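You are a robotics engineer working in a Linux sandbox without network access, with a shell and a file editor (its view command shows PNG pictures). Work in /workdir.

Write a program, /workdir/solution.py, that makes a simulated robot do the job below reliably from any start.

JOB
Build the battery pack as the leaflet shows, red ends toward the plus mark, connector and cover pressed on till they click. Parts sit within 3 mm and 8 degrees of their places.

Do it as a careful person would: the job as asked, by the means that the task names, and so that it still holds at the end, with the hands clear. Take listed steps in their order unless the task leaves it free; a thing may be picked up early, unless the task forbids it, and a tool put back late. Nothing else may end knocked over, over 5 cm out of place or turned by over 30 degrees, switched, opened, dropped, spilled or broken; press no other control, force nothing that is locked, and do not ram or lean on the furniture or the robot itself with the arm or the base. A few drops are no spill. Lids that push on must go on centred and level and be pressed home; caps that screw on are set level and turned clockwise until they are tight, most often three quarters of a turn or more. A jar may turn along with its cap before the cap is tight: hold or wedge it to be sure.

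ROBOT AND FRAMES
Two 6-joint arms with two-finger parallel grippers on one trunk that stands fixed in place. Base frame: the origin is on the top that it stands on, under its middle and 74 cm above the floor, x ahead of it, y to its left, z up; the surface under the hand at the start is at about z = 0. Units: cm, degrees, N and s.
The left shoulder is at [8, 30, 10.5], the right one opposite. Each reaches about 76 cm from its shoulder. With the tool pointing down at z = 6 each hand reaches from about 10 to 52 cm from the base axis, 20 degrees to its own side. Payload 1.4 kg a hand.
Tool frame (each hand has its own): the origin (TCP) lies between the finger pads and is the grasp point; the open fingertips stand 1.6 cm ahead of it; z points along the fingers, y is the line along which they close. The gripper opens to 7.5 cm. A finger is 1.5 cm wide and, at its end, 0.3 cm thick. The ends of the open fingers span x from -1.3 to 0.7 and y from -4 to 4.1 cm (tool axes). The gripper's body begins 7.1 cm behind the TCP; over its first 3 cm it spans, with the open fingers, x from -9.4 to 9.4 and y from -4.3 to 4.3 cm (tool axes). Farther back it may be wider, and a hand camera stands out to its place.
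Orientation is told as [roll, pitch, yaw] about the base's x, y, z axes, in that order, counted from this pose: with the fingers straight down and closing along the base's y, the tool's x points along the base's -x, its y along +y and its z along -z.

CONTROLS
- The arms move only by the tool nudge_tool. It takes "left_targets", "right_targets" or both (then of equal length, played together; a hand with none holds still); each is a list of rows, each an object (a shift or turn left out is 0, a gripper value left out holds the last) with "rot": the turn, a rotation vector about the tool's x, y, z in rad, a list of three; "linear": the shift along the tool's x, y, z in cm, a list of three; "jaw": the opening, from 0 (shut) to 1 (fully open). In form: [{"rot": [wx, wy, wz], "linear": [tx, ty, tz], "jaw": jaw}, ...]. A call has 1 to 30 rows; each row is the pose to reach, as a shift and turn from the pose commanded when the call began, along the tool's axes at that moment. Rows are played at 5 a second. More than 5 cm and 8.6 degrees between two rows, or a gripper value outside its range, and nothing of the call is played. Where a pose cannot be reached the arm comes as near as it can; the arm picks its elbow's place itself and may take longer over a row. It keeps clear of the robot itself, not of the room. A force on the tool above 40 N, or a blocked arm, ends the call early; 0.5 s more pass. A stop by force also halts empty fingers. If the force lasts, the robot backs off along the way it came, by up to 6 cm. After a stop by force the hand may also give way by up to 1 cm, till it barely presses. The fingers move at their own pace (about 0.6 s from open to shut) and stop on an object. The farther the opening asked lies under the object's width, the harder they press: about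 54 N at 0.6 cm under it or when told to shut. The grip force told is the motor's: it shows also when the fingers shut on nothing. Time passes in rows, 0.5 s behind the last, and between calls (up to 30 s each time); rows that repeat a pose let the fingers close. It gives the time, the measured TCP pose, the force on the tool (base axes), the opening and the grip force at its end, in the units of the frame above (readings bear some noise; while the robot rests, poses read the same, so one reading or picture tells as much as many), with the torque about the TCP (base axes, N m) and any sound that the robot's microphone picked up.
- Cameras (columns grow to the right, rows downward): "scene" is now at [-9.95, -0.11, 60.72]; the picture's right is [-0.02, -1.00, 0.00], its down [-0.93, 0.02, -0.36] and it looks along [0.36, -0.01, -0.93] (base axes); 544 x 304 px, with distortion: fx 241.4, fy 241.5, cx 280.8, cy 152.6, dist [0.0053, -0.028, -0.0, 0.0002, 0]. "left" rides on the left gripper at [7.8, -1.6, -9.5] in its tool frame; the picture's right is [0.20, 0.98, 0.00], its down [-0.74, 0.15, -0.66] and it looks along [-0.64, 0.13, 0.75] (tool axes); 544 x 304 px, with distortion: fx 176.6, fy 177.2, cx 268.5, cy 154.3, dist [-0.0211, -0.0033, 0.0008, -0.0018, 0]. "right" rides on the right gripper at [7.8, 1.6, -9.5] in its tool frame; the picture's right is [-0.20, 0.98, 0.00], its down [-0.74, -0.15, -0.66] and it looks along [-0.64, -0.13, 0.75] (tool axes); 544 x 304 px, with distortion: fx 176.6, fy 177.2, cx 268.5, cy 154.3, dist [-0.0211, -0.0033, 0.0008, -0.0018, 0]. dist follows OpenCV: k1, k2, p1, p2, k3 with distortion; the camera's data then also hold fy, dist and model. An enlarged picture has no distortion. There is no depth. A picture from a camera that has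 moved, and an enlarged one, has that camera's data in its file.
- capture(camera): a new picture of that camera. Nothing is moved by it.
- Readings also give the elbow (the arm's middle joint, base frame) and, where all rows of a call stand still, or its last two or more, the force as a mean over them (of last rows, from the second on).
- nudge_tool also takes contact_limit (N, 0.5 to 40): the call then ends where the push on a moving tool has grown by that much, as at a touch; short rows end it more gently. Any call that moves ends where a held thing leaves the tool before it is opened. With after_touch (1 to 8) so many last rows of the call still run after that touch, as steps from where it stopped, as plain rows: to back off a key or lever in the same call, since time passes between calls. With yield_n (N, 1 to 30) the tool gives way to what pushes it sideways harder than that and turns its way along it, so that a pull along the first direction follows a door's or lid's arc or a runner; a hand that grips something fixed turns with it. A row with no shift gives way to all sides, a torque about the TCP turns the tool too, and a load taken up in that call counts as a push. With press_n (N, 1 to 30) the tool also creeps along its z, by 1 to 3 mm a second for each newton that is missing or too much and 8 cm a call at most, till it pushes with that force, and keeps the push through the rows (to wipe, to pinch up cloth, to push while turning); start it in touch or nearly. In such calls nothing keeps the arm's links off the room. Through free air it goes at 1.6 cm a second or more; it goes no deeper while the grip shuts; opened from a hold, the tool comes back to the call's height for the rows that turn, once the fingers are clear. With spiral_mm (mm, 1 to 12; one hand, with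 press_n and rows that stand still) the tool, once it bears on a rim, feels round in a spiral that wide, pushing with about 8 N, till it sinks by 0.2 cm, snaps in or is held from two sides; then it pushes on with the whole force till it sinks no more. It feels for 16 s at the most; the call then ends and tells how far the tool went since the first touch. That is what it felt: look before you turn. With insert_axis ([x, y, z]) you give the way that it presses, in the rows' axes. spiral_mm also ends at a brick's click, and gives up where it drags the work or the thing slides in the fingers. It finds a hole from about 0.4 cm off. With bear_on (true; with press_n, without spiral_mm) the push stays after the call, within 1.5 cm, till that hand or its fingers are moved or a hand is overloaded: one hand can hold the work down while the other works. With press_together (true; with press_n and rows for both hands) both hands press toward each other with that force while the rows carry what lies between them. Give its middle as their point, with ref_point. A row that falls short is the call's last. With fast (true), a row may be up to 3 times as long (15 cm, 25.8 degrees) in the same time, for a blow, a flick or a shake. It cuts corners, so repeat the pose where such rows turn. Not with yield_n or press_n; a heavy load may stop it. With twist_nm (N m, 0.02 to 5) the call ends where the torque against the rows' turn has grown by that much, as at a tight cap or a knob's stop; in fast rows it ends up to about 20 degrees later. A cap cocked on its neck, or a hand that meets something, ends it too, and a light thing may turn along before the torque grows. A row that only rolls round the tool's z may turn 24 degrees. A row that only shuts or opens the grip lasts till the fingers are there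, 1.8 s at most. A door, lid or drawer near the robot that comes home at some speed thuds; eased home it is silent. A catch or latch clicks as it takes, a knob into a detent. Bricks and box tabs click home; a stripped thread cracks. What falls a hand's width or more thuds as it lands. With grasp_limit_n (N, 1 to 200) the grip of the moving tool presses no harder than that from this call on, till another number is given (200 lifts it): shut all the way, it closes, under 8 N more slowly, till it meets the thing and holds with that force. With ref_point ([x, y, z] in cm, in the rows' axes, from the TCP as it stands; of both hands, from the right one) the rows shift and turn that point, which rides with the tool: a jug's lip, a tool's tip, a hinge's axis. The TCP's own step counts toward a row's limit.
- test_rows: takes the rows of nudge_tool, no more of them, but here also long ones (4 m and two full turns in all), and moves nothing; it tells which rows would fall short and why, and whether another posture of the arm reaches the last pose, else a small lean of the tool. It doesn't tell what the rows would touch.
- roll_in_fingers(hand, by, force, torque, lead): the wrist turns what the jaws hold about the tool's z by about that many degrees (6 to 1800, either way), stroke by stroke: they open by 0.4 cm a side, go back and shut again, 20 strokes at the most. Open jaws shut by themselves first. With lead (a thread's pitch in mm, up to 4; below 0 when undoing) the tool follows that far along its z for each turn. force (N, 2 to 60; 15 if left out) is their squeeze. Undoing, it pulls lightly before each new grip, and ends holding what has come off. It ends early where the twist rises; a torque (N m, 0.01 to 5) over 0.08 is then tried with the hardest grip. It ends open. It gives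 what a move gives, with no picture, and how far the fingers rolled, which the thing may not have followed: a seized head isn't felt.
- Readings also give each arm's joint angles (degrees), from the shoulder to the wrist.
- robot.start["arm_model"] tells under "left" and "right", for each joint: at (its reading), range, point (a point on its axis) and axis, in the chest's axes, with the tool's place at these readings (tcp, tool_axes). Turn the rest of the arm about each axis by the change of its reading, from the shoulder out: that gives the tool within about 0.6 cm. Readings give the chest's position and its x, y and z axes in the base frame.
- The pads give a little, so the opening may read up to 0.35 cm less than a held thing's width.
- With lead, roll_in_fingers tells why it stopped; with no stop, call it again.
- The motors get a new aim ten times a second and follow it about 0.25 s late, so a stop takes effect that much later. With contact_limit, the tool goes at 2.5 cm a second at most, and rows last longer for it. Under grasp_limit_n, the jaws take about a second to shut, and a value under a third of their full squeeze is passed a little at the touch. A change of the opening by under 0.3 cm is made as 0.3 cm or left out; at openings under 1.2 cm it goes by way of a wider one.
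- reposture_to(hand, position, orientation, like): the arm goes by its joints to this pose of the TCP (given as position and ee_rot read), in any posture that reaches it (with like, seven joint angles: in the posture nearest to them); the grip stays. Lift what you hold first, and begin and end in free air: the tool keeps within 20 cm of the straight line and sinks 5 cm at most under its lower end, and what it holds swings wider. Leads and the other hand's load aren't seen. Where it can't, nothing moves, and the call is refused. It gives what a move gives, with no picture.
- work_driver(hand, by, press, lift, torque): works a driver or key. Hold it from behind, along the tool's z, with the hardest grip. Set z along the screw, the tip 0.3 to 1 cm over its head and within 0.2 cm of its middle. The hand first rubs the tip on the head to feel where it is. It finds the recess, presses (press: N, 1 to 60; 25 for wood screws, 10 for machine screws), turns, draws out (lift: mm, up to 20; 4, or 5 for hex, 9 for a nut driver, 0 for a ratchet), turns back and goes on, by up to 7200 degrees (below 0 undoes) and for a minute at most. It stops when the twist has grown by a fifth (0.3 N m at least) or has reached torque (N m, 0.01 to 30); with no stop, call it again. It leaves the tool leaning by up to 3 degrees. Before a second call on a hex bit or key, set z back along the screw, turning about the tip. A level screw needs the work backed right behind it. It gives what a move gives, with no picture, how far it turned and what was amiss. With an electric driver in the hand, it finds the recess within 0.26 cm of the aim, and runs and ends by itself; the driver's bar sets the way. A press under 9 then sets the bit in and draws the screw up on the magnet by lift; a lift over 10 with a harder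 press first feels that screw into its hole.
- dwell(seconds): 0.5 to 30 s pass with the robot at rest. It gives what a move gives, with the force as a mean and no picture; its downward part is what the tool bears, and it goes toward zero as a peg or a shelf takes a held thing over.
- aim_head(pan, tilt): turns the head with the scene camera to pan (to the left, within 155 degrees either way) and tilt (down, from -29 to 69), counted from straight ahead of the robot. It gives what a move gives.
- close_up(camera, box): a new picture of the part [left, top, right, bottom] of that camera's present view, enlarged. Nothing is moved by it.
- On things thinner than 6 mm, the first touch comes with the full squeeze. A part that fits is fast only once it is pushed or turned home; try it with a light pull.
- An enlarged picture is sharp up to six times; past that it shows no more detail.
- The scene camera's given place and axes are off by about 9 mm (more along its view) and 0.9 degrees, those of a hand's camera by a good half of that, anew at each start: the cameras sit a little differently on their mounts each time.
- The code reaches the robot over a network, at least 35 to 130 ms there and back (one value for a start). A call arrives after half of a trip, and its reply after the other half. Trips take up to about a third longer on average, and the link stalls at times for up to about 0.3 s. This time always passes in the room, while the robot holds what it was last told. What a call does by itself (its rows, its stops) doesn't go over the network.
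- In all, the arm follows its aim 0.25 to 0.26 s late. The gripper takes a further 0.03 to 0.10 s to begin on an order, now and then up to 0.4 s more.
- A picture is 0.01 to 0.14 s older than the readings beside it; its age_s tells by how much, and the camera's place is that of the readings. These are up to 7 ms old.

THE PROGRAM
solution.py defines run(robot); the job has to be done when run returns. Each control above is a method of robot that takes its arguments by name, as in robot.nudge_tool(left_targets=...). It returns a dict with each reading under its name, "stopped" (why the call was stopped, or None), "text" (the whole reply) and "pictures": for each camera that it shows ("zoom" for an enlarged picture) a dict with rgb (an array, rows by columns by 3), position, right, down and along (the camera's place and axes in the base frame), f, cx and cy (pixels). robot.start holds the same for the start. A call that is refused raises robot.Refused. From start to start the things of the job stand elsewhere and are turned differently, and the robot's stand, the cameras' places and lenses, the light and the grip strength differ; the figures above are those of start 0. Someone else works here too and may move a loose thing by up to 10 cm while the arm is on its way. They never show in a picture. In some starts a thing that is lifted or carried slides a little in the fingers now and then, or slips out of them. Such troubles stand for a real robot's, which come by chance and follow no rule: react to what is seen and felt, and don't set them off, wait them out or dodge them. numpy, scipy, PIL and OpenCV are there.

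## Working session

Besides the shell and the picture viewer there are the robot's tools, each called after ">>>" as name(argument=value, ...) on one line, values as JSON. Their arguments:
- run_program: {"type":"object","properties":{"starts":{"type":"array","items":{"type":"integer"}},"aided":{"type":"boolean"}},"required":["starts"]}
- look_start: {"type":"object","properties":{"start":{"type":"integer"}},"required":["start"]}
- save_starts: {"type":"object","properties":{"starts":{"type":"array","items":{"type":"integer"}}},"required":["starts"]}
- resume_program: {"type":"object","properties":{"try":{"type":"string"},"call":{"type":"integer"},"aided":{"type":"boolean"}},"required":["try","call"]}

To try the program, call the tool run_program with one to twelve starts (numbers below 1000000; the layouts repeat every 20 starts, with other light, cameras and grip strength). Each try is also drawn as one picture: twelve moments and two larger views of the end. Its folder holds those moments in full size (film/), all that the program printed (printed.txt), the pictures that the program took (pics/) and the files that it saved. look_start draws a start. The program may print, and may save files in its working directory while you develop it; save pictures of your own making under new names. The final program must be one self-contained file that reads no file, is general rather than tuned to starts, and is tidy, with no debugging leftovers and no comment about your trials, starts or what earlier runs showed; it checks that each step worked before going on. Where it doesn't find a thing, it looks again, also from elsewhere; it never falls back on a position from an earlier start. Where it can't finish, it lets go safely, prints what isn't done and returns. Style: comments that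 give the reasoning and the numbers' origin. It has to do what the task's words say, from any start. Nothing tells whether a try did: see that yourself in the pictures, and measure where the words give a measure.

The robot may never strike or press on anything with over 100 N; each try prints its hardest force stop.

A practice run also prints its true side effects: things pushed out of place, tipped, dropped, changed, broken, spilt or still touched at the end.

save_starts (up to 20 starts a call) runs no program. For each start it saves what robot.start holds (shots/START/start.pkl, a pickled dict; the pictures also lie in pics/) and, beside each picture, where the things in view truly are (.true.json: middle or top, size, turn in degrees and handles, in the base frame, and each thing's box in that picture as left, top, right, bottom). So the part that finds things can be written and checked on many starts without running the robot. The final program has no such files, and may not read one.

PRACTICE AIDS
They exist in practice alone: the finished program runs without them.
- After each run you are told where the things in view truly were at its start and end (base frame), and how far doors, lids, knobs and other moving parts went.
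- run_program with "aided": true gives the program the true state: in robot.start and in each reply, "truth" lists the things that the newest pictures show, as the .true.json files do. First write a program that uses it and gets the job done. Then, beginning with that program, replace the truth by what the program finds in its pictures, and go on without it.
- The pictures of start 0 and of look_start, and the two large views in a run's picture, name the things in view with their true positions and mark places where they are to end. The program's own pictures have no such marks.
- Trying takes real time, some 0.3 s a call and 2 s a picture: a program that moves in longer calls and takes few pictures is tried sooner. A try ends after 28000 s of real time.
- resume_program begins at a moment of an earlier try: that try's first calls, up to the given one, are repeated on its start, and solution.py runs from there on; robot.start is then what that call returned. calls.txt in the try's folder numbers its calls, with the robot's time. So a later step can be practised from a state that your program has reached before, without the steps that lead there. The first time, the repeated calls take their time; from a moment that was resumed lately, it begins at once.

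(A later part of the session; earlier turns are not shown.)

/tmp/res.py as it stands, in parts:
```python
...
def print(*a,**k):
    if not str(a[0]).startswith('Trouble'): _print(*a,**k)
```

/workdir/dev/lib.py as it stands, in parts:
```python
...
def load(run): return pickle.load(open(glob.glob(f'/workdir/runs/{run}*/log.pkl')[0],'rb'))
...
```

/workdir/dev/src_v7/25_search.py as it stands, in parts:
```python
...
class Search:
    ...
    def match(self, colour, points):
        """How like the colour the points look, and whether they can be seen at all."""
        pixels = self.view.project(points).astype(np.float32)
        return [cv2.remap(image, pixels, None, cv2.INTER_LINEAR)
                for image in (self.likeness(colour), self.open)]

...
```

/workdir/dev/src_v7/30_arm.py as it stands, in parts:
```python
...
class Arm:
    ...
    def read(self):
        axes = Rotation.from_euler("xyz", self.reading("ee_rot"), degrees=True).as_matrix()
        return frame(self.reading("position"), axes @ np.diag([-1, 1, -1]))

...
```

```bash
cd /workdir; sed -n 100,140p runs/057_start5112/notes.txt | cut -c1-170; cat > /tmp/st.py <<'E'
import re,glob,numpy as np,collections
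S=collections.defaultdict(list)
for f in sorted(glob.glob('/workdir/runs/0[45][0-9]_*/notes.txt')):
    n=int(f.split('/')[3][:3])
    if n<48: continue
    L=open(f).read().split('\n'); last=None
    for l in L:
        m=re.match(r'\[\d+\] left \[(.*?)\]',l)
        if m: last=np.array(m.group(1).split(),float)
        m=re.match(r'\[\d+\] seated (.*?) \[(.*?)\] (\S+)',l)
        if m and last is not None: S[m.group(1)].append((f.split('/')[3],last[2],*np.array(m.group(2).split(),float),float(m.group(3))))
for k,v in S.items():
    a=np.array([x[1:] for x in v]); print(k,len(a))
    t=np.hypot(a[:,4],a[:,5])
    for nm,c in (('left z',a[:,0]),('z',a[:,3]),('tilt',t),('q',a[:,7])): print('  ',nm,np.percentile(c,[0,1,5,50,95,99,100]).round(2))
    if k=='board':
        for x,tt in zip(v,t):
            if tt>2 or x[1]>.3: print('     ',x)
E
python3 /tmp/st.py
```

```text
[113]    fit133 locate lying board q0.34 n217 [-0.57 -0.6   0.15 -9.76 -0.22  0.2   0.04]
[113]    located [(0.21, True, 2.5, -0.2, 1.7), (0.21, True, 2.5, -0.2, 1.7), (0.21, True, 2.5, -0.2, 1.7), (0.19, True, 2.5, -0.2, 1.6)]
[113]    fetch left 1.2 [-4.2   0.    1.78] [ 0.  0. -1.] 2.0 [ 2.5  -0.21  1.68] [-0.19 -0.01  0.98]
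[119]    gap 0 -> 0.4 59.7
[121]    load q0.61 [ 0.25  0.07  0.   -0.01 -0.    1.22] 
[122] set_down left t=275
[128]    gap 2.91 -> 2.9 0.1
[142]    identify cover [(0.86, 10.8, 8.9), (0.12, 12.9, 7.8), (0.09, 19.1, 0.7)]
[142]    identify cell [(0.35, -12.5, -0.4), (0.58, -12.5, 13.2), (0.47, -12.5, 17.8), (0.5, -12.6, 8.7), (0.31, -12.5, 4.2), (0.42, -12.5, 22.3), (0.13, -13.9, 15.5), (0
[142]    identify board [(0.21, 3.5, 25.6)]
[142]    identify connector [(0.71, -25.2, 2.3)]
[142]    identify blue plate [(0.35, -12.5, -16.7), (0.08, -7.1, 44.8), (0.07, -8.2, 44.4), (0.06, -7.7, 44.4), (0.03, -6.6, 43.2)]
[142]    identify white plate [(0.5, -12.5, -6.3), (0.64, -12.5, -22.0), (0.11, -6.9, 38.5), (0.12, -8.3, 32.0), (0.1, -6.9, 31.5), (0.13, -6.0, 31.8), (0.09, -8.0, 31.4)
[142]    identify red plate [(0.53, -12.5, -11.5), (0.1, -9.3, 36.6), (0.1, -7.5, 38.9), (0.07, -7.3, 36.9), (0.05, -8.0, 37.1)]
[142] survey base [-35.1    1.13   0.02] 3 2 [('cover', 10.8, 8.9), ('cell', -12.5, 13.2), ('cell', -12.6, 8.7), ('cell', -12.5, 17.8), ('cell', -12.5, 22.3), ('cell', -1
[142] comb t=319
[149]    identify board []
[155]    identify board [(0.3, 6.1, 25.6), (0.33, 3.4, 25.6)]
[155] plan left board [ 3.39 25.58  0.9 ] grasp [-4.8   0.    1.78] [ 0.  0. -1.] seat [2.4 0.  2.1]
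[155] pick left board t=346
[157]    identify board []
[157]    sighted [0.67] [ 0.13  0.02 -0.   -0.01  0.14  0.15]
[160]    last board q0.68 n108 [-0.07  0.28  0.    0.01  0.15  0.14]
[162]    sound -0.6
[165]    gap 0 -> 0.4 59.9
[166]    load q0.78 [-0.21  0.01  0.   -0.    0.    0.45] 
[167] place left board t=358
[169]    fit210 fitted jig q0.66 n1179 [-0.13 -0.13 -0.03  0.23 -0.09 -0.4   0.01]
[169]    load q0.39 [-0.03  0.    0.    0.    0.    0.  ] 
[169]    miss [0.33 0.03 2.23]
[172]    fit214 fitted jig q0.69 n1088 [-0.01  0.03  0.04 -0.18 -0.18  0.09  0.01]
[172]    load q0.46 [ 0.01  0.    0.   -0.   -0.    0.  ] 
[172]    miss [0.02 0.06 0.03]
[176] left [-0.03  0.12  0.45  0.38 -0.54 -0.15] 0 0
[177]    gap 1.25 -> 1.3 0.0
[180]    fit218 fitted jig q0.65 n1519 [ 0.02 -0.03  0.01 -0.03  0.16  0.05  0.01]
[180]    fit220 looks_seated board q0.38 n104 [ 0.04 -0.   -0.18  0.    5.7   0.    0.17]
[180] seated board [-0.   -0.04 -0.18  5.7  -0.    0.  ] 0.38
[180] plan right blue plate [-12.52 -16.73   1.4 ] grasp [-0.07  0.    1.88] [-0.14  0.   -0.99] seat [-0.36 10.65  2.1 ]
[180] pick right blue plate t=376
[183]    identify blue plate [(0.47, -12.6, -17.0)]
board 115
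   left z [-0.04 -0.03  0.01  0.09  0.22  0.44  0.45]
   z [-0.58 -0.58 -0.43  0.01  0.11  0.15  0.47]
   tilt [0.01 0.02 0.02 0.36 5.64 5.85 6.18]
   q [0.25 0.28 0.31 0.61 0.75 0.81 0.84]
      ('048_start80', np.float64(0.11), np.float64(0.0), np.float64(0.05), np.float64(-0.29), np.float64(3.46), np.float64(0.0), np.float64(0.01), 0.34)
      ('048_start82', np.float64(0.2), np.float64(-0.0), np.float64(0.03), np.float64(-0.58), np.float64(-5.86), np.float64(-0.0), np.float64(-0.0), 0.29)
      ('048_start85', np.float64(0.45), np.float64(-0.0), np.float64(0.05), np.float64(0.02), np.float64(-0.32), np.float64(0.02), np.float64(-0.01), 0.61)
      ('048_start88', np.float64(-0.02), np.float64(-0.0), np.float64(-0.0), np.float64(-0.44), np.float64(-5.76), np.float64(0.0), np.float64(0.0), 0.3)
      ('049_start98', np.float64(0.1), np.float64(-0.0), np.float64(0.1), np.float64(-0.55), np.float64(-5.61), np.float64(-0.0), np.float64(-0.0), 0.25)
      ('050_start1019', np.float64(0.07), np.float64(0.0), np.float64(0.07), np.float64(-0.37), np.float64(4.26), np.float64(0.0), np.float64(0.01), 0.3)
      ('051_start2002', np.float64(0.06), np.float64(-0.0), np.float64(0.05), np.float64(-0.52), np.float64(-5.81), np.float64(0.0), np.float64(-0.0), 0.28)
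      ('051_start2019', np.float64(0.15), np.float64(-0.0), np.float64(-0.04), np.float64(-0.25), np.float64(4.33), np.float64(0.0), np.float64(0.0), 0.35)
      ('053_start4018', np.float64(0.07), np.float64(0.0), np.float64(-0.03), np.float64(-0.54), np.float64(-6.18), np.float64(0.0), np.float64(0.01), 0.33)
      ('054_start5000', np.float64(0.4), np.float64(0.0), np.float64(-0.24), np.float64(0.47), np.float64(-4.17), np.float64(0.02), np.float64(-0.02), 0.74)
      ('056_start5018', np.float64(0.19), np.float64(-0.0), np.float64(0.08), np.float64(-0.58), np.float64(-5.72), np.float64(-0.0), np.float64(0.0), 0.29)
      ('057_start5112', np.float64(0.45), np.float64(-0.0), np.float64(-0.04), np.float64(-0.18), np.float64(5.7), np.float64(-0.0), np.float64(0.0), 0.38)
      ('057_start5117', np.float64(0.07), np.float64(-0.0), np.float64(0.02), np.float64(-0.42), np.float64(4.93), np.float64(0.0), np.float64(0.0), 0.32)
blue plate 114
   left z [-0.22 -0.16 -0.05  0.06  0.18  0.22  0.23]
   z [-0.57 -0.38 -0.06  0.05  0.19  0.21  0.22]
   tilt [0.01 0.01 0.06 0.67 1.95 2.84 3.42]
   q [0.38 0.41 0.44 0.61 0.89 0.93 0.97]
white plate 227
   left z [-0.26 -0.11 -0.04  0.02  0.16  0.22  0.24]
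   z [-1.37 -0.1  -0.07  0.01  0.13  0.16  0.19]
   tilt [0.01 0.02 0.11 1.26 2.29 2.61 6.87]
   q [0.27 0.71 0.77 0.98 1.   1.   1.  ]
red plate 113
   left z [-0.09 -0.07 -0.05  0.01  0.07  0.08  0.14]
   z [-0.03 -0.01  0.    0.04  0.1   0.11  0.15]
   tilt [0.03 0.05 0.16 1.01 1.91 2.12 2.17]
   q [0.72 0.74 0.77 0.85 0.91 0.94 0.99]
cell 678
   left z [-0.15  0.13  0.2   0.36  0.56  0.63  0.73]
   z [-0.26 -0.2  -0.15 -0.06  0.1   0.16  0.21]
   tilt [0.   0.01 0.05 0.45 1.24 1.65 2.47]
   q [0.22 0.29 0.4  0.57 0.72 0.75 0.87]
connector 110
   left z [-0.02  0.03  0.05  0.14  0.23  0.3   0.31]
   z [0.03 0.04 0.05 0.1  0.18 0.19 0.2 ]
   tilt [0.01 0.01 0.03 0.3  0.51 0.65 0.82]
   q [0.86 0.89 0.9  0.93 0.95 0.96 0.97]
cover 131
   left z [-0.29 -0.04  0.05  0.23  0.96  1.12  1.15]
   z [-1.14 -1.14 -0.72  0.14  0.58  1.    1.09]
   tilt [0.   0.   0.01 0.1  1.73 2.82 3.6 ]
   q [0.23 0.27 0.36 0.96 1.   1.   1.  ]
```

```bash
cd /workdir; cat dev/src/00_head.py; cat dev/src/20_vision.py | sed -n 1,240p
```

```text
"""Builds the battery pack: board, four contact plates, six cells, connector, cover.

The seats leave about half a millimetre of play and the arms are read some millimetres
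wrong, so nothing is placed by the readings alone. Shape models of the jig and the parts
are fitted to the edges in enlarged pictures; the hand camera then tells where the held
part stands over its seat, and the arm is corrected until both agree.

All poses are 4 x 4 matrices in the jig's frame: origin on the table under the middle of
the case, z up, y along the case toward the minus mark. Units: cm, degrees, N.
"""
import contextlib
import functools
import itertools
import re

import cv2
import numpy as np
from scipy.optimize import linear_sum_assignment
from scipy.spatial import ConvexHull
from scipy.spatial.distance import cdist
from scipy.spatial.transform import Rotation

X, Y, Z = np.eye(3)
HERE = np.eye(4)
inv = np.linalg.inv
norm = np.linalg.norm


class Trouble(Exception):
    """A step didn't come out as it should; it may have left a part lying anyhow."""

    def __init__(self, message, stray=None):
        super().__init__(message)
        self.stray = stray


# ---------------------------------------------------------------------------- geometry

def frame(at=(0, 0, 0), axes=np.eye(3)):
    """The pose (or stack of poses) with this origin and these axes as columns."""
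    pose = np.tile(np.eye(4), np.broadcast_shapes(np.shape(at)[:-1], np.shape(axes)[:-2]) + (1, 1))
    pose[..., :3, :3], pose[..., :3, 3] = axes, at
    return pose


def turn(vector):
    """The pose that turns by this rotation vector."""
    return frame(axes=Rotation.from_rotvec(np.radians(vector)).as_matrix())


def carry(pose, points):
    """Points of a pose's frame, told in the frame around it."""
    if pose.ndim == 3:
        return points @ pose[:, :3, :3].transpose(0, 2, 1) + pose[:, None, :3, 3]
    return points @ pose[:3, :3].T + pose[:3, 3]


def shifted(pose, by):
    """The pose moved by a vector of the frame around it."""
    return frame(by) @ pose


def displaced(step, pivot):
    """The motion that shifts by step[:3] and turns by step[3:], in and about a pivot pose."""
    return pivot @ frame(step[:3]) @ turn(step[3:]) @ inv(pivot)


def between(a, b):
    """Shift and turn, in the outer frame's axes, that bring pose a to pose b."""
    turning = Rotation.from_matrix((b @ inv(a))[..., :3, :3]).as_rotvec(degrees=True)
    return np.concatenate([b[..., :3, 3] - a[..., :3, 3], turning], -1)


def moved(pose, step):
    """The pose shifted and turned (about its own origin) in the outer frame's axes."""
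    step = np.asarray(step, float)
    return frame(pose[..., :3, 3] + step[..., :3], (turn(step[..., 3:]) @ pose)[..., :3, :3])


def unit(v):
    return v / np.maximum(norm(v, axis=-1, keepdims=True), 1e-9)


def angle(a, b):
    return np.degrees(np.arccos(np.clip(unit(a) @ unit(b), -1, 1)))


# ------------------------------------------------------------------- fitting to pictures

def camera_pose(picture):
    """The pose of a camera in the base frame, as the robot reads it."""
    axes = np.array([picture[k] for k in ("right", "down", "along")]).T
    return frame(picture["position"], Rotation.from_matrix(axes).as_matrix())


def chroma(colour):
    """Red-green and yellow-blue content, whatever the brightness."""
    r, g, b = np.moveaxis(colour, -1, 0)
    return np.stack([r - g, (r + g) / 2 - b], -1) / ((r + g + b)[..., None] / 3 + .08)


def contrast(step):
    """A colour step with its brightness counted down: shadows change that the most."""
    return step - .5 * step.mean(-1, keepdims=True)


def table_colour(picture):
    """The table fills most of any wide picture, so the commonest bright colour is its own."""
    pixels = picture["rgb"][::3, ::3].reshape(-1, 3).astype(float)
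    pixels = pixels[pixels.sum(1) > np.percentile(pixels.sum(1), 40)]
    colour, tints = np.median(pixels, 0), chroma(pixels / 255)
    for width in (.15, .08, .04, .04):
        colour = np.median(pixels[norm(tints - chroma(colour / 255), axis=1) < width], 0)
    return colour


def lens(picture):
    return np.array([[picture["f"], 0, picture["cx"]], [0, picture["f"], picture["cy"]], [0, 0, 1]])


def stitched(tiles):
    """Enlarged pictures joined into one. Each has its own exposure, so each is made as
    bright as those before it where they overlap."""
    f = max(tile["f"] for tile in tiles)
    corners = np.array([inv(lens(tile)) @ (u, v, 1) for tile in tiles
                        for u, v in ((0, 0), np.subtract(tile["rgb"].shape[1::-1], 1))])[:, :2] * f
    cx, cy = -corners.min(0)
    size = tuple(np.ptp(corners, axis=0).astype(int) + 1)
    joined = {"f": f, "cx": cx, "cy": cy, "rgb": np.zeros((*size[::-1], 3), np.float32)}
    for tile in tiles:
        warp, rgb = (lens(joined) @ inv(lens(tile)))[:2], tile["rgb"].astype(np.float32)
        inside = cv2.warpAffine(np.ones(rgb.shape[:2]), warp, size, flags=cv2.INTER_NEAREST) > 0
        new = cv2.warpAffine(rgb, warp, size, flags=cv2.INTER_CUBIC, borderMode=cv2.BORDER_REPLICATE)
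        new, old = new[inside], joined["rgb"][inside]
        fair = (np.maximum(new, old).max(1) < 250) & (np.minimum(new, old).max(1) > 10)
        joined["rgb"][inside] = new * (old[fair].sum() + 1) / (new[fair].sum() + 1)
    return joined


class View:
    """One picture without distortion, its colours divided by the table's."""

    def __init__(self, picture, white, pose):
        self.f, self.centre = picture["f"], np.array([picture["cx"], picture["cy"]])
        self.image = (picture["rgb"] / white).astype(np.float32)
        self.size = np.array(self.image.shape[1::-1])
        self.pose = pose

    @property
    def eye(self):
        return self.pose[:3, 3]

    def rays(self, pixels):
        local = np.concatenate([(pixels - self.centre) / self.f, np.ones_like(pixels[..., :1])], -1)
        return unit(local) @ self.pose[:3, :3].T

    def project(self, points):
        local = carry(inv(self.pose), points)
        return self.f * local[..., :2] / np.maximum(local[..., 2:], 1e-3) + self.centre

    def shows(self, pixels, margin=2):
        return ((pixels > margin) & (pixels < self.size - 1 - margin)).all(-1)

    def sample(self, pixels, blur=.7):
        image = cv2.GaussianBlur(self.image, (0, 0), blur)
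        pixels = pixels.astype(np.float32)
        return cv2.remap(image, pixels[..., 0], pixels[..., 1], cv2.INTER_LINEAR,
                         borderMode=cv2.BORDER_REPLICATE)


def cast_all(things, eye, rays):
    """Distance and colour at which rays first meet any of the (shape, pose) pairs."""
    depth, colour = np.full(len(rays), np.inf), np.ones((len(rays), 3))
    for shape, pose in things:
        d, c, normal = shape.cast(pose, eye, rays)
        colour[d < depth] = lit(c, normal)[d < depth]
        depth = np.minimum(depth, d)
    return depth, colour


def outline(shape, pose, view, others, spacing):
    """Points on the edges that the view should show.

    Gives the points, the edge's normal in the picture, the colours expected before and
    behind the edge along that normal, and whether it is a crease between two seen faces.
    """
    eye = view.eye
    ends, normals = carry(pose, shape.edges[:, :2]), shape.edges[:, 2:] @ pose[:3, :3].T
    facing = np.einsum("eki,ei->ek", normals, unit(eye - ends.mean(1)))
    order = np.argsort(-facing, axis=1)
    normals = np.take_along_axis(normals, order[..., None], 1)
    crease = facing.min(1) > 0
    smooth = shape.edge_plain | (np.sum(normals[:, 0] * normals[:, 1], 1) > .9)
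    wanted = (facing.max(1) > 0) & ~(crease & smooth)
    along = ends[:, 1] - ends[:, 0]
    sight = ends.mean(1) - eye
    pixels = view.f * norm(np.cross(along, unit(sight)), axis=1) / norm(sight, axis=1)
    count = np.where(wanted & (pixels > 1.5), np.clip(np.round(pixels / spacing), 1, 200), 0)
    count = count.astype(int)
    e = np.repeat(np.arange(len(count)), count)
    share = (np.arange(len(e)) - np.repeat(np.cumsum(count) - count, count) + .5) / count[e]
    points = ends[e, 0] + along[e] * share[:, None]
    seen = view.shows(view.project(points))
    e, points = e[seen], points[seen]
    front, back, along, crease = normals[e, 0], normals[e, 1], unit(along[e]), crease[e]
    # 'out' leads across the line of sight, away from the face that is turned to the camera.
    out = unit(np.cross(points - eye, along))
    out *= np.sign(np.sum(out * (back - front * np.sum(front * back, 1)[:, None]), 1))[:, None]
    bulge = np.where(crease[:, None], unit(front + back), out)
    points = points + shape.edge_radius[e, None] * (bulge - front - back)
    distance = norm(points - eye, axis=1)
    rays = unit(points + out * (distance / view.f * .7)[:, None] - eye)
    depth, behind = cast_all(others, eye, rays)
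    own_depth, *own = shape.cast(pose, eye, rays, skip=shape.owner[e])
    behind = np.where((own_depth < depth)[:, None], lit(*own, rays, behind), behind)
    shown = np.where(shape.edge_print[e, None], pose[:3, 2], front)     # a print has no sides
    before = lit(shape.edge_colour[e], shown, rays, behind)
    behind[crease] = lit(shape.edge_colour[e], back, rays, behind)[crease]
    seen = np.minimum(depth, own_depth) > distance * (1 - 3 / view.f) - .02
    seen &= norm(behind - before, axis=1) > .12 * norm(behind + before, axis=1) / 2
    tangent = unit(view.project(points + .01 * along) - view.project(points))
    normal = tangent[:, ::-1] * (1, -1)
    side = np.sum(normal * (view.project(points + .01 * out) - view.project(points)), 1)
    return [a[seen] for a in (points, normal * np.sign(side)[:, None], before, behind, crease)]


def edge_candidates(view, pixels, normal, before, behind, reach):
    """Places along each normal (in pixels) where the picture has the expected colour step,
    each with a score from 0 to 1."""
    step = max(1., reach / 14)
    offsets = step * np.arange(-np.ceil(reach / step) - 3, np.ceil(reach / step) + 3.5)
    line = pixels[:, None] + normal[:, None] * offsets[:, None]
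    aside = normal[:, None, ::-1] * (1.5, -1.5)
    strips = view.sample(np.vstack([line - aside, line, line + aside]), .7 * step)
    profile = strips.reshape(3, *line.shape[:2], 3).mean(0)
    rise = contrast(profile[:, 2:] - profile[:, :-2])
    strength = norm(rise, axis=2)
    low, mid, high = strength[:, 1:-3], strength[:, 2:-2], strength[:, 3:-1]
    place = offsets[3:-3] + step * .5 * (low - high) / np.minimum(low - 2 * mid + high, -1e-6)
    agree = np.einsum("nki,ni->nk", unit(rise[:, 2:-2]), unit(contrast(behind - before)))
    # Under 0.012 a step is grain; from 0.05 on (a tenth of the case's grey) it is sure.
    score = ((mid >= low) & (mid > high)) * np.clip((mid - .012) / .04, 0, 1)
    score *= np.clip(agree, 0, 1) ** 3 * view.shows(line[:, 3:-3], 1)
    for side, colour in ((profile[:, 1:-5], before), (profile[:, 5:-1], behind)):
        expected = chroma(colour)[:, None]
        score *= np.exp(-.5 * (norm(chroma(side) - expected, axis=2)
                               / (.25 + .3 * norm(expected, axis=2))) ** 2)
    best = np.argsort(-score, axis=1)[:, :6]
    return np.take_along_axis(place, best, 1), np.take_along_axis(score, best, 1)


class Fit:
    """The pose of a shape in some views, found from a guess that may be off by `spread`.

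    spread holds three shifts and three turns, in and about the pivot pose. `quality` is the
    share of the expected edges that were found.
    Blur and glare swell an outline, which would make a thin part seem much nearer; so that
    swelling is a seventh unknown.
    """

    def __init__(self, shape, guess, views, others, spread, pivot=None, reaches=(10, 4, 2.5)):
        self.pivot = frame(guess[:3, 3]) if pivot is None else pivot
        self.spread = np.append(spread, .02)
        self.step, self.pose = np.zeros(7), guess
        for stage, reach in enumerate(reaches):
            found = [self.measure(shape, view, others, reach) for view in views]
            found = [f for f in found if f]
            if not found:
                self.quality = 0.
                return
            lever, place, score = (np.vstack(column) for column in zip(*found))
            self.solve(lever, place, score, reach, search=stage == 0 and reach > 5)
            self.pose = displaced(self.step[:6], self.pivot) @ guess

    def measure(self, shape, view, others, reach):
        """For each edge point: its pixels per unit of step, and its candidates."""
        points, normal, before, behind, crease = outline(shape, self.pose, view, others, 4 + reach / 5)
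        if len(points) < 4:
            return None
        pixels = view.project(points)
        pivot = self.pivot @ frame(self.step[:3])
        lever = [np.sum((view.project(carry(displaced(1e-3 * axis, pivot), points)) - pixels)
                        * normal, 1) * 1e3 for axis in np.eye(6)]
        lever.append(~crease * view.f / norm(points - view.eye, axis=1))
        pixels = pixels + normal * (lever[6] * self.step[6])[:, None]
        return np.array(lever).T, *edge_candidates(view, pixels, normal, before, behind, reach)

    def solve(self, lever, place, score, reach, search):
        """Pulls the edges to their candidates, ever more narrowly."""
        prior = np.diag(1 / self.spread ** 2)
        # Neighbouring points share their errors, so many of them count for little more.
        worth = min(1., 150 / len(lever))

        def pull(step, width):
            miss = place - (lever @ step)[:, None]
            weight = score * np.exp(-.5 * (miss / width) ** 2)
            return miss, weight, weight.sum(1)

        def merit(step, width):
            total = self.step + step
            return worth * np.log(.1 + pull(step, width)[2]).sum() - .5 * total @ prior @ total

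        def settle(step, widths):
            for width in widths:
                miss, weight, total = pull(step, width)
                trust = worth * total / (total + .1) / max(width / 2, .4) ** 2
                stiffness = lever.T @ (lever * trust[:, None]) + prior
                aim = (weight * miss).sum(1) / (total + 1e-9)
                step = step + np.linalg.solve(
                    stiffness, lever.T @ (trust * aim) - prior @ (self.step + step))
            return step

        last = max(.7, reach / 8)
        starts = [(np.zeros(7), reach / 2)]
        if search:      # a likely wrong neighbour is ruled out by trying many starting poses
            trials = np.random.default_rng(0).normal(size=(400, 7)) * self.spread
            ranked = sorted(trials, key=lambda trial: -merit(trial, reach / 5))
            starts += [(trial, reach / 4) for trial in ranked[:8]]
        results = [settle(step, np.geomspace(width, last, 10)) for step, width in starts]
        step = max(results, key=lambda result: merit(result, last))
        self.step = self.step + step
        self.quality = np.mean(pull(step, max(last, 1.))[2] > .15)
```

```bash
cd /workdir; cat dev/hooks.py | head -70; ls runs/056_start5023 | head -20; python3 - <<'E'
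import pickle
c=pickle.load(open('/workdir/runs/056_start5023/calls.pkl','rb'))
print(len(c), type(c[0]), c[-1].keys() if isinstance(c[-1],dict) else [type(x) for x in c[-1]])
E
```

```text
# ======== dev hooks
import pickle, sys, time, traceback
np.set_printoptions(precision=2, suppress=True, linewidth=200)
_LOG=open('notes.txt','w'); _FITS=[]; _N=[0]; _T0=time.time(); _CALLS=[]
def note(*a): print('[%d]'%_N[0],*a,file=_LOG,flush=True)
def _name(shape):
    for k in (BOARD,CELL,CONNECTOR,COVER,*PLATES.values()):
        if k.shape is shape: return k.name
        if k.forms[-1].shape is shape: return 'lying '+k.name
    return 'jig' if shape is JIG or shape is BED else 'fingers'
def _tag(shape): return _name(shape) if _name(shape)!='fingers' else shape.solids
_call=Rig.call
def _c(self,name,**k):
    r=_call(self,name,**k); _N[0]+=1
    _CALLS.append((name,k,{**{a:b for a,b in r.items() if a!='pictures'},'est':[(_name(a.load.kind.shape),a.hand,a.grip) for a in getattr(self,'arms',[]) if a.load],'base':self.base[:3,3]}))
    if name not in('close_up','test_rows'):
        odd=[l for l in r['text'].split('\n') if not re.match(r'(stops so far|clock|left_|right_|chest|head pan|(left|right) joints allow)',l)]
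        if odd: note('   !',name,' | '.join(odd)[:420])
    return r
Rig.call=_c
_vi=View.__init__
def _v(self,*a): _vi(self,*a); self.n=_N[0]
View.__init__=_v
_sv0=Fit.solve
def _s(self,lever,*a,**k):
    self.count=len(lever);_sv0(self,lever,*a,**k)
Fit.solve=_s;Fit.count=0
_init=Fit.__init__; _VIEWS={}
def _i(self,shape,guess,views,others,spread,*a,**k):
    _init(self,shape,guess,views,others,spread,*a,**k)
    for v in views[::-1]:
      if not hasattr(v,'saved'):
        v.saved=1; cv2.imwrite('v%03d.png'%v.n,np.clip(v.image[...,::-1]*160,0,255).astype(np.uint8))
    _FITS.append(dict(more=[(w.n,w.f,w.centre,w.pose.copy()) for w in views[1:]],n=v.n,f=v.f,c=v.centre,view=v.pose.copy(),shape=_tag(shape),guess=guess,pose=self.pose,spread=spread,a=a,k=k,q=self.quality,
        others=[(_tag(s),p) for s,p in others],by=sys._getframe(1).f_code.co_name))
    if (self.spread[0]>.07 or _FITS[-1]['by']!='fitted') and _FITS[-1]['by'] not in('<genexpr>','fit_loose','sight_load'): note('   fit%d %s %s q%.2f n%d'%(len(_FITS)-1,_FITS[-1]['by'],_name(shape),self.quality,self.count),self.step)
Fit.__init__=_i
def _wrap(cls,name,after=None):
    f=getattr(cls,name)
    def g(self,*a,**k):
        if not after: note(name,*[getattr(x,'side',None) or x.kind.name for x in a if isinstance(x,(Arm,Part))],'t=%d'%(time.time()-_T0))
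        r=f(self,*a,**k)
        if after: after(self,r,*a)
        return r
    setattr(cls,name,g)
for _n in('meet_jig','pick','place','comb','set_down','retrieve','hand_over'): _wrap(Job,_n)
_wrap(Job,'survey',lambda s,r,*a:note('survey base',s.rig.base[:3,3],len(s.pads),len(s.leaflets),[(p.kind.name,*p.pose[:2,3].round(1).tolist()) for p in s.loose]))
_wrap(Job,'plan',lambda s,r,*a:note('plan',r[0].side,r[1].kind.name,r[1].pose[:3,3],'grasp',r[2][:3,3],r[2][:3,2],'seat' if r[3] else 'detour seat',r[4][:3,3]))
_wrap(Arm,'set_gap',lambda s,r,g,*a:note('   gap',round(g,2),'->',s.gap,s.reading('grasp_force')))
_KINDS={k.name:k for k in (BOARD,CELL,CONNECTOR,COVER,*PLATES.values())}; _SEATS=[s for st in STEPS for s in st]; _STATES={}; _RESUME=None
_ARM=('met_jig','commanded','mount','stiffness','evidence','last_joints','last_rest')
_plan=Job.plan
def _p(self,*a,**k):
    if not any(a.load for a in self.rig.arms):
        import copy
        _STATES[_N[0]]=copy.deepcopy(dict(arms=[{k:getattr(a,k) for k in _ARM} for a in self.rig.arms],base=self.rig.base,readings={k:v for k,v in self.rig.readings.items() if k!='pictures'},
          loose=[(p.kind.name,p.pose) for p in self.loose],built=[(p.kind.name,p.pose) for p in self.built],open=[_SEATS.index(s) for s in self.open],
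          pads=[(s.solids[0].corners,p) for s,p in self.pads],leaflets=[(s.solids[0].corners,p) for s,p in self.leaflets],busy=self.busy and self.busy.side,head_mount=self.head_mount,clearings=self.clearings))
    return _plan(self,*a,**k)
Job.plan=_p
_jinit=Job.__init__
def _ji(self,robot):
    if not _RESUME:
        _STATES['start']=robot.start;return _jinit(self,robot)
    S=pickle.load(open('/workdir/runs/%s/states.pkl'%_RESUME[0],'rb'));s=S[_RESUME[1]];_STATES['start']=S['start'];_N[0]=_RESUME[1];_CALLS.extend([('x',{},{})]*_N[0])
    class R:
        start=S['start']
        def __getattr__(_,n): return getattr(robot,n)
calls.pkl
calls.txt
film
film.png
fits.pkl
notes.txt
pics
printed.txt
solution.py
states.pkl
v015.png
v018.png
v020.png
v023.png
v025.png
v027.png
v029.png
v033.png
v039.png
v041.png
574 <class 'tuple'> [<class 'str'>, <class 'dict'>, <class 'dict'>]
```

```bash
cd /workdir; cat dev/src/25_search.py; cat dev/src/30_arm.py
```

```text
# ------------------------------------------------------------------- searching pictures

TABLE_GRID = np.moveaxis(np.mgrid[-30:16, -40:41, :1][..., 0], 0, -1).astype(float)


def ramp(value, nought, one):
    return np.clip((value - nought) / (one - nought), 0, 1)


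class Search:
    """Finds things in a view by their colours, wherever they rest on the supports."""

    def __init__(self, view, supports):
        self.view, self.supports, self.maps = view, supports, {}
        self.open = (view.image.max(2) > 0).astype(np.float32)
        image = cv2.GaussianBlur(view.image, (0, 0), .7)
        self.tint = chroma(image)
        # The light falls off in shadows and toward the picture's rim, so brightness is taken
        # from the table and the mats nearby. In blue they are alike and white stands out most.
        small = cv2.resize(image, None, fx=1 / 8, fy=1 / 8, interpolation=cv2.INTER_AREA)
        ground = np.min([norm(chroma(small) - chroma(np.array(c)), axis=2) for c in (TABLE, PINK)], 0)
        bare = ((ground < .06) & (small[..., 2] > .55)).astype(np.float32)
        sums = [cv2.GaussianBlur(a, (0, 0), view.f / 100) + 1e-3 for a in (bare * small[..., 2], bare)]
        self.bright = image[..., 2] / cv2.resize(sums[0] / sums[1], tuple(view.size))

    def hide(self, things):
        """Leaves out the parts of the picture that known things cover."""
        for shape, pose in things:
            for solid in shape.bulk:
                pixels = self.view.project(carry(pose, solid.corners))
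                if np.abs(pixels).max() < 1e4:      # all of it is in front of the camera
                    cv2.fillConvexPoly(self.open, cv2.convexHull(np.round(pixels).astype(np.int32)), 0)

    def likeness(self, colour):
        """From 0 to 1 for each pixel. Thin things mix with their ground, so half the
        colour's strength is enough where the hue is right."""
        if colour not in self.maps:
            wanted = chroma(np.array(colour, np.float32))
            if norm(wanted) > .2:
                share = self.tint @ wanted / (wanted @ wanted)
                aside = self.tint @ (wanted[::-1] * (1, -1)) / (wanted @ wanted)
                alike = ramp(share, .25, .55) * np.exp(-(aside / np.maximum(share, .25) / .35) ** 2)
            else:
                shade = (.62, .48) if colour[1] < .5 else (1.08, 1.18)
                alike = ramp(norm(self.tint - wanted, axis=2), .3, .15) * ramp(self.bright, *shade)
            self.maps[colour] = alike.astype(np.float32)
        return self.maps[colour]

    def match(self, colour, points):
        """How like the colour the points look, and whether they can be seen at all."""
        pixels = self.view.project(points).astype(np.float32)
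        return [cv2.remap(image, pixels, None, cv2.INTER_LINEAR)
                for image in (self.likeness(colour), self.open)]

    def score(self, shape, key, poses, thinning=1):
        """For each pose: the area that has its expected colour, less what fails to and
        what spills over the outline; and the same as a share of the whole."""
        points, normals, colours, area = shape.skin
        normals = normals[::thinning] @ poses[:, :3, :3].transpose(0, 2, 1)
        points, colours = carry(poses, points[::thinning]), colours[::thinning]
        facing = np.einsum("nki,ni->nk", normals, unit(self.view.eye - poses[:, :3, 3]))
        right = whole = 1e-6
        for colour in set(map(tuple, colours)) - {STEEL, DARK, OCHRE}:      # mirrors and fine lines
            own = (colours == colour).all(1)
            weight = np.maximum(facing[:, own], 0) * area * thinning
            if colour == WHITE:         # it shows grey but on upward faces
                weight *= normals[:, own, 2] > .7
            alike, seen = self.match(colour, points[:, own])
            right = right + (weight * seen * alike).sum(1)
            whole = whole + (weight * (.3 + .7 * seen)).sum(1)
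        # Of two points over each other beside the thing, one lies outside its outline.
        steps = [s for s in itertools.product(np.linspace(-1, 1, 5), repeat=2) if 1 in np.abs(s)]
        middle, half = (shape.low + shape.high) / 2, shape.size / 2 + (.45, .45, 0)
        rings = [middle + np.insert(steps, 2, level, 1) * half for level in (-1, 1)]
        spill = np.minimum(*[np.multiply(*self.match(key, carry(poses, ring))) for ring in rings])
        share = right / whole - .7 * spill.mean(1)
        return whole * (share - .35), share

    def climb(self, shape, key, pose, second=None):
        """The best pose near a rough one, by random steps that take after the best ones.
        With a search of a second view, its height and tilt are sought, too."""
        def judged(poses, thinning=1):
            return np.mean([s.score(shape, key, poses, thinning) for s in (self, second) if s], 0)

        random, length = np.random.default_rng(0), shape.size[0]
        free = np.eye(6) if second else np.eye(6)[[0, 1, 5]]
        spread = .2 + length / 8, .2 + min(shape.size[1:]) / 8, .5, 20, 60 / length, 60 / length
        scatter = np.diag(free @ spread) ** 2
        for thinning in (3,) * 7 + (1,) * 3:
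            steps = random.multivariate_normal(np.zeros(len(free)), scatter, 16 * len(free))
            merit = judged(pose @ moved(HERE, steps @ free), thinning)[0]
            best = steps[np.argsort(-merit)[:len(steps) // 6]]
            pose = pose @ moved(HERE, best.mean(0) @ free)
            scatter = .3 * scatter + .7 * best.T @ best / len(best)
        return *np.ravel(judged(pose[None])), pose

    def rested(self, shape, poses):
        """Poses moved along the line of sight till they rest on what lies under their middle."""
        middles = poses[:, :3, 3]
        under = np.max([np.where(s.clearance(p, middles * (1, 1, 0)) < .01, 2 * p[2, 3], 0)
                        for s, p in self.supports], 0)
        rays = middles - self.view.eye
        return shifted(poses, rays * ((under - shape.low[2] - middles[:, 2]) / rays[:, 2])[:, None])

    def find(self, shape, key, region):
        """Upright poses and their shares, the best first. key is the colour that gives the
        thing away; region tells which places are worth a look."""
        random, eye = np.random.default_rng(0), self.view.eye
        pixels = random.permutation(np.argwhere(self.likeness(key) * self.open > .5))[:40000]
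        rays = self.view.rays(pixels[:, ::-1].astype(float))
        rays = rays[rays[:, 2] < -.15]
        ground = eye + rays * cast_all(self.supports, eye, rays)[0][:, None]
        worth = region(ground)
        rays, ground = rays[worth], ground[worth]
        if not len(rays):
            return []
        # Each square centimetre that shows the colour gets the same number of guesses.
        _, square, count = np.unique(np.round(ground[:, :2]), axis=0, return_inverse=True,
                                     return_counts=True)
        pick = random.choice(len(rays), int(np.clip(150 * len(count), 3000, 20000)),
                             p=1 / count[square.ravel()] / len(count))
        rays, ground = rays[pick], ground[pick]
        # A guess puts a point of the thing's top on a pixel's ray, at any turn.
        points, normals, colours, _ = shape.skin
        marks = points[(colours == key).all(1) & (normals[:, 2] > .5)]
        marks = marks[random.integers(len(marks), size=len(pick))]
        height = ground[:, 2] + marks[:, 2] - shape.low[2]
        poses = (frame(eye + rays * ((height - eye[2]) / rays[:, 2])[:, None])
                 @ turn(random.uniform(0, 360, (len(pick), 1)) * Z) @ frame(-marks))
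        poses = self.rested(shape, poses)
        merit = np.concatenate([self.score(shape, key, batch, 7)[1]
                                for batch in np.array_split(poses, len(poses) // 3000 + 1)])
        enough, found, best = max(.15, merit.max() / 2), [], []
        while merit.max() >= enough and len(found) < 24:
            pose = poses[merit.argmax()]
            same = norm(poses[:, :3, 3] - pose[:3, 3], axis=1) < shape.size[0] / 3
            merit[same & (poses[:, :3, 0] @ pose[:3, 0] > .7)] = -1
            found.append(self.climb(shape, key, pose))
        for _, share, pose in sorted(found, key=lambda f: -f[0]):
            if share > .3 and all(shape.clearance(other, carry(pose, points[::10])).mean() > .5
                                  for other, _ in best):
                best.append((self.rested(shape, pose[None])[0], share))
        return sorted(best, key=lambda b: -b[1])

    def patches(self, mask, height, bridged):
        """Outlines of the large areas in a mask, as they would lie at a height."""
        mask = (mask * self.open).astype(np.uint8)
        bridged = int(bridged * self.view.f / norm(self.view.eye))
        for operation, size in ((cv2.MORPH_OPEN, 5), (cv2.MORPH_CLOSE, bridged)):
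            mask = cv2.morphologyEx(mask, operation, np.ones((size, size)))
        for contour in cv2.findContours(mask, cv2.RETR_EXTERNAL, cv2.CHAIN_APPROX_NONE)[0]:
            rays = self.view.rays(contour[:, 0].astype(float))
            yield (self.view.eye + rays * (height - self.view.eye[2]) / rays[:, 2:])[:, :2]

    def clearings(self, points):
        """How far each point of a 1 cm grid on the table lies from all that isn't bare table."""
        bare = (norm(self.tint, axis=2) < .07) & (self.bright > .75) & (self.bright < 1.12)
        bare = cv2.erode(cv2.medianBlur((bare * self.open).astype(np.uint8), 3), np.ones((7, 7)))
        seen = cv2.remap(bare, self.view.project(points).astype(np.float32), None, cv2.INTER_NEAREST)
        return cv2.distanceTransform(np.pad(seen, 1), cv2.DIST_L2, 5)[1:-1, 1:-1]

    def pads(self):
        """The pink mats that parts lie on, as boxes half a centimetre high."""
        for points in self.patches(self.likeness(PINK) > .6, .4, 3):
            middle, size, yaw = cv2.minAreaRect(points.astype(np.float32))
            if min(size) > 2 and max(size) > 8:
                yield Shape([centred((*size, .5), PINK)]), frame((*middle, .25)) @ turn(yaw * Z)

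    def leaflets(self):
        """Keep-out wedges for the white boards that stand behind the work. They are at least
        42 cm wide and 26 high and lean back by 30 degrees or more; their white begins 0.7 cm
        off the foot. Paper is bluer than the table next to it by 0.04 to 0.09."""
        tint = cv2.GaussianBlur(self.tint, (0, 0), 1.5)
        behind = self.view.project(TABLE_GRID[TABLE_GRID[:, 0, 0] > 0]).astype(np.float32)
        table = cv2.remap(tint, behind, None, cv2.INTER_NEAREST)
        tint -= np.median(table[norm(table, axis=2) < .08], 0)
        paper = (np.abs(tint[..., 0]) < .1) & (tint[..., 1] < -.028) & (self.bright > .85)
        for points in self.patches(paper, 0, 1):
            foot = np.percentile(points[:, 0], 2) - .7
            if foot > JIG.high[0] and np.ptp(points[:, 0]) > 20:
                sides = points[points[:, 0] < foot + 12, 1]
                margin = 6 + max(42 - np.ptp(sides), 0)     # the rest may lie to either side
                corners = [(foot + x, y, z) for y in (sides.min() - margin, sides.max() + margin)
                           for x, z in ((0, 0), (12, 26), (30, 26), (30, 0))]
                yield Shape([Solid(corners, WHITE)]), HERE


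# -------------------------------------------------------------------------------- arms

JOINTS = [0, 1, 3, 4, 5, 6]         # the third of the seven readings belongs to no joint
FULL_GAP, WIDE = 7.5, 7.2
# Joints 2 to 5 with the hand pointing down, 12 cm up and 24 or 15 cm from the arm's base.
DRAWN_IN = np.array([[2.6, 103, 74.3, 90], [-17.2, 120.3, 76.9, 90]])
PARKED = np.r_[-65, DRAWN_IN[0], 0]         # swung outward, clear of the head's view


def skew(vectors):
    return np.cross(np.eye(3), vectors[..., None, :])


class Linkage:
    """An arm's joints as the robot reads them. Works on whole stacks of poses."""

    def __init__(self, start, side):
        model, chest = start["arm_model"][side], start["chest position"]
        self.at, self.range, self.points, axes = (
            np.array(model[key])[JOINTS] for key in ("at", "range", "point", "axis"))
        self.points, self.axes = self.points + chest, unit(axes)
        self.tool = frame(np.add(model["tcp"], chest),
                          Rotation.from_matrix(np.transpose(model["tool_axes"])).as_matrix())

    def forward(self, joints):
        """The tool's poses, and their shift and turn for a degree of each joint."""
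        change = np.radians(joints - self.at)[..., None, None]
        cross = skew(self.axes)
        links = np.tile(np.eye(4), joints.shape + (1, 1))
        links[..., :3, :3] += np.sin(change) * cross + (1 - np.cos(change)) * (cross @ cross)
        links[..., :3, 3] = self.points - (links[..., :3, :3] @ self.points[..., None])[..., 0]
        for i in range(1, 6):
            links[:, i] = links[:, i - 1] @ links[:, i]
        poses = links[:, 5] @ self.tool
        axes = (links[..., :3, :3] @ self.axes[..., None])[..., 0]
        points = (links[..., :3, :3] @ self.points[..., None])[..., 0] + links[..., :3, 3]
        shifts = np.radians(np.cross(axes, poses[:, None, :3, 3] - points))
        return poses, np.concatenate([shifts, axes], 2).transpose(0, 2, 1)

    def inverse(self, goals):
        """Joint angles for the goals, and the degrees left to the nearest joint's end
        (below 0 where a goal is out of reach)."""
        offset = goals[:, :2, 3] - self.points[0, :2]
        bearing = np.degrees(np.arctan2(offset[:, 1], offset[:, 0]))
        yaw = np.degrees(np.arctan2(-goals[:, 0, 1], goals[:, 1, 1]))
        joints = np.tile([0., 25, 85, 60, 90, 0], (len(goals), 1))
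        sense = np.sign(self.axes[0, 2])        # the left arm is the right one's mirror image
        joints[:, 0], joints[:, 5] = sense * bearing, sense * ((bearing - yaw + 180) % 360 - 180)
        weight = np.array([1, 1, 1, .3, .3, .3])        # a degree counts as 3 mm
        for _ in range(25):
            poses, jacobian = self.forward(joints)
            miss, jacobian = between(poses, goals) * weight, jacobian * weight[:, None]
            back = jacobian.transpose(0, 2, 1)
            step = np.linalg.solve(back @ jacobian + 1e-4 * np.eye(6), back @ miss[..., None])
            step = step[..., 0] / np.maximum(1, np.abs(step).max(1) / 15)
            joints = np.clip(joints + step, *self.range.T)
            if np.abs(step).max() < 1e-3:
                break
        room = np.minimum(joints - self.range[:, 0], self.range[:, 1] - joints).min(1)
        return joints, np.where(norm(miss, axis=1) < .02, room, -1)


class Arm:
    """One arm: where its hand truly is, and how to bring it somewhere."""

    # What the readings may be off by: the base's place, each joint's zero, the hand's seat
    # on the wrist, and the sag of the three lifting joints for 30 cm of reach.
    DOUBT = np.r_[1.5, 1.5, .2, 1.5, 1, 1.5, 3, 2.5, 2.5, .4, .4, .3, .7, .7, 1, .5, .5, .5]
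    PLAY = np.array([.07, .07, .07, .15, .15, .15])         # left over by the gears' play

    def __init__(self, rig, side):
        self.rig, self.side = rig, side
        self.linkage = Linkage(rig.readings, side)
        self.commanded = self.read
        self.mount = inv(self.read) @ camera_pose(rig.readings["pictures"][side])
        self.stiffness, self.evidence = np.diag(1 / self.DOUBT ** 2), np.zeros(len(self.DOUBT))
        self.last_joints, self.last_rest = self.joints, np.zeros(6)
        self.load = self.grip = None        # the held part, and its pose in the tool frame
        self.met_jig = False

    # -- readings

    def reading(self, name):
        return self.rig.readings[f"{self.side}_{name}"]

    @property
    def read(self):
        axes = Rotation.from_euler("xyz", self.reading("ee_rot"), degrees=True).as_matrix()
        return frame(self.reading("position"), axes @ np.diag([-1, 1, -1]))

    @property
    def joints(self):
        return np.array(self.reading("joint angles"))[JOINTS]

    @property
    def gap(self):
        return self.reading("finger_gap")

    def grips(self, width):
        """The pads give by up to 0.35 cm, and empty fingers shut to nothing."""
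        return max(width - .4, .05) < self.gap < width + .25

    def unload(self):
        """Gives the held part, as lying where the hand has it now."""
        part, self.load = self.load, None
        part.pose = self.hand @ self.grip
        return part

    # -- from readings to the truth and back

    def error_terms(self, joints):
        poses, jacobian = self.linkage.forward(joints)
        seat = np.zeros_like(jacobian)
        seat[:, :3, :3] = seat[:, 3:, 3:] = poses[:, :3, :3]
        reach = norm(poses[:, :2, 3] - self.linkage.points[0, :2], axis=1)[:, None, None]
        base = np.broadcast_to(np.eye(6, 3), (len(joints), 6, 3))
        return np.concatenate([base, jacobian, seat, jacobian[..., 1:4] * (reach / 30 - 1)], 2)

    def error(self, joints):
        """Shift and turn from the read to the true hand. What the fitted terms left
        unexplained at the last look still holds nearby."""
        near = np.exp(-.5 * np.sum(((joints - self.last_joints) / 15) ** 2, 1))
        fitted = np.linalg.solve(self.stiffness, self.evidence)
        return self.error_terms(joints) @ fitted + near[:, None] * self.last_rest

    def learn(self, true_hand):
        """Takes in where a look at the jig has shown the hand to be."""
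        joints = self.joints[None]
        terms, seen = self.error_terms(joints)[0], between(self.read, inv(self.rig.base) @ true_hand)
        # A second look from the same posture tells nothing new about the terms.
        if not self.evidence.any() or norm(joints - self.last_joints) > 6:
            self.stiffness += terms.T @ (terms / self.PLAY[:, None] ** 2)
            self.evidence += terms.T @ (seen / self.PLAY ** 2)
        self.last_joints = joints[0]
        self.last_rest = seen - terms @ np.linalg.solve(self.stiffness, self.evidence)

    def move_origin(self, by):
        """Takes in that the TCP lies elsewhere than thought, seen from the hand's camera."""
        self.mount = frame(-by) @ self.mount
        self.evidence += self.stiffness[:, 9:12] @ by       # the terms of the hand's seat

    @property
    def hand(self):
        return self.rig.base @ moved(self.read, self.error(self.joints[None])[0])

    @property
    def fingers(self):
        return fingers_shape(round(max(self.gap, 0), 2)), self.hand

    @property
    def tips(self):
        return carry(self.hand, hand_points(self.gap)[0])

    @property
    def limbs(self):
        """The arm's rough bulk, for what it hides from the head's camera."""
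        wrist = carry(self.read, np.array([[-4.4, 0, -24], [-2, 0, -2]]))
        ends = [self.linkage.points[1], np.array(self.reading("elbow")), *wrist]
        return Shape([rod(a, b, 7) for a, b in zip(ends, ends[1:])]), self.rig.base

    def look(self, points=None, zoom=1.):
        return self.rig.look(self.side, self.hand @ self.mount, points, zoom)

    def hands_at(self, joints):
        return self.rig.base @ moved(self.linkage.forward(joints)[0], self.error(joints))

    def solve(self, hands):
        """Readings, joint angles and room to the joints' ends with the hand at these poses."""
        readings = goals = inv(self.rig.base) @ hands
        joints, room = self.linkage.inverse(goals)
        for _ in range(2):
            readings = moved(goals, -self.error(joints))
            joints, room = self.linkage.inverse(readings)
        return readings, joints, room

    # -- moving

    def rows(self, poses, longest=(4.5, 8)):
        """Poses on straight lines from the commanded pose through the given ones."""
        rows = [self.commanded]
        for pose in poses:
            start, step = rows[-1], between(rows[-1], pose)
            count = int(np.ceil(max(norm(step[:3]) / longest[0], norm(step[3:]) / longest[1], 1)))
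            rows += [moved(start, step * (i + 1) / count) for i in range(count)]
        return rows[1:]

    def targets(self, rows, gap=None):
        jaw = {} if gap is None else {"jaw": float(np.clip(gap / FULL_GAP, 0, 1))}
        steps = between(np.eye(4), inv(self.commanded) @ np.array(rows))
        return {f"{self.side}_targets": [
            {"linear": step[:3].tolist(), "rot": np.radians(step[3:]).tolist(), **jaw}
            for step in steps]}

    def play(self, poses, gap=None, longest=(4.5, 8)):
        """Commands read poses; true if nothing stopped the arm short of the last one."""
        rows = self.rows(poses, longest)
        while rows:
            batch, rows = rows[:30], rows[30:]
            reply = self.rig.call("nudge_tool", **self.targets(batch, gap))
            stopped = reply["stopped"] or "as far as the arm can" in reply["text"]
            self.commanded = batch[-1]
            if stopped:
                self.relax()
            if self.load and gap is None and not self.grips(self.load.kind.span(inv(self.grip))):
                part = self.unload()
                raise Trouble(f"the {part.kind.name} has slipped out of the fingers", part)
            if stopped:
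                return False
        return True

    def relax(self):
        """Commands the pose that is read. That takes the force off whatever the hand bears
        on; and after a press or a stop it is the only way to know the command again."""
        self.commanded = self.read
        try:
            self.rig.call("reposture_to", hand=self.side, position=self.reading("position"),
                          orientation=self.reading("ee_rot"), like=self.reading("joint angles"))
        except self.rig.robot.Refused:
            pass

    def set_gap(self, gap):
        """A stop by force halts the fingers as well, so then they are told again."""
        for _ in range(3):
            if self.play([self.commanded] * 2, gap):
                return

    def shift(self, by, **options):
        """A straight move from the commanded pose."""
        return self.play([shifted(self.commanded, by @ self.rig.base[:3, :3])], **options)

    def trim(self, hand, tolerance=.05):
        """Brings the hand exactly to a pose nearby.

        A joint sticks up to 0.5 degrees short of its aim and then jumps, so the aim is
        moved on by most of what is missing till the readings agree.
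        """
        goal = self.solve(hand[None])[0][0]
        lead = between(goal, self.commanded)
        for attempt in range(7):
            miss = between(self.read, goal)
            if norm(miss[:2]) < tolerance and abs(miss[2]) < .18 and norm(miss[3:]) < .45:
                break
            lead = np.clip(lead + .7 * miss, -.6, .6) if attempt or norm(miss[:3]) < .6 else 0 * miss
            if not self.play([moved(goal, lead)] * 2, longest=(.8, 4)):
                raise Trouble("the hand was stopped short of its place")
        note("   trimmed", between(self.read, goal)) if norm(between(self.read, goal)[:3]) > .25 else 0
        if norm(between(self.read, goal)[:3]) > .7:
            self.relax()
            raise Trouble("something holds the hand off its place")


class Rig:
    """The robot: its calls, its newest readings and its cameras."""

    def __init__(self, robot):
        self.robot, self.readings = robot, dict(robot.start)
        self.cameras = robot.start["pictures"]
        self.tints = {name: table_colour(picture) for name, picture in self.cameras.items()}
        self.base, self.latched = HERE, False
        # A picture that shows too little can leave the sums without a solution: a ValueError.
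        self.mishaps = Trouble, robot.Refused, ValueError
        self.arms = [Arm(self, side) for side in ("left", "right")]

    def partner(self, arm):
        return self.arms[1 - self.arms.index(arm)]

    def call(self, name, **arguments):
        reply = getattr(self.robot, name)(**arguments)
        self.readings.update(reply)
        # A catch snaps as it takes and pops as it lets go.
        for sound in re.findall("snap|click|pop", "".join(re.findall("heard:.*", reply["text"]))):
            self.latched = sound != "pop"
        return reply

    def look(self, camera, pose=None, points=None, zoom=1.):
        """A view from the camera at this pose, enlarged round the points (or all over)."""
        wide = self.cameras[camera]
        size = np.array(wide["rgb"].shape[1::-1], float)
        low, high, extent = np.zeros(2), size, size / zoom
        boxes = [[*low, *high]] if points is None and zoom > 1 else []
        if points is not None:
            local = carry(inv(pose), points)
            flat = np.clip(local[:, :2] / np.maximum(local[:, 2:], .1), -1.8, 1.8)
            flat *= 1 + wide["dist"][0] * np.sum(flat ** 2, 1, keepdims=True)
            pixels = np.clip(wide["f"] * flat + (wide["cx"], wide["cy"]), 0, size)
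            low, high = pixels.min(0), pixels.max(0)
        # As few tiles as cover it, overlapping by a twentieth.
        count = np.ceil(np.maximum((high - low) / extent - .05, .01) / .95 - 1e-6).astype(int)
        places = [(a + b) / 2 + (np.arange(n) - (n - 1) / 2) * .95 * e - e / 2
                  for a, b, n, e in zip(low, high, count, extent)]
        for corner in itertools.product(*places):
            corner = np.clip(corner, 0, size - extent)
            boxes.append([*corner, *(corner + extent)])
        tiles = [self.call("close_up", camera=camera, box=list(map(float, box)))["pictures"]["zoom"]
                 for box in boxes]
        picture = stitched(tiles)
        pixels = picture["rgb"][::5, ::5].reshape(-1, 3) / self.tints[camera]
        bare = pixels[(norm(chroma(pixels), axis=1) < .06) & (pixels[:, 1] > .7), 1]
        level = np.percentile(bare, 65) if len(bare) > len(pixels) / 20 else 1.2
        return View(picture, self.tints[camera] * level,
                    self.base @ camera_pose(tiles[0]) if pose is None else pose)
```

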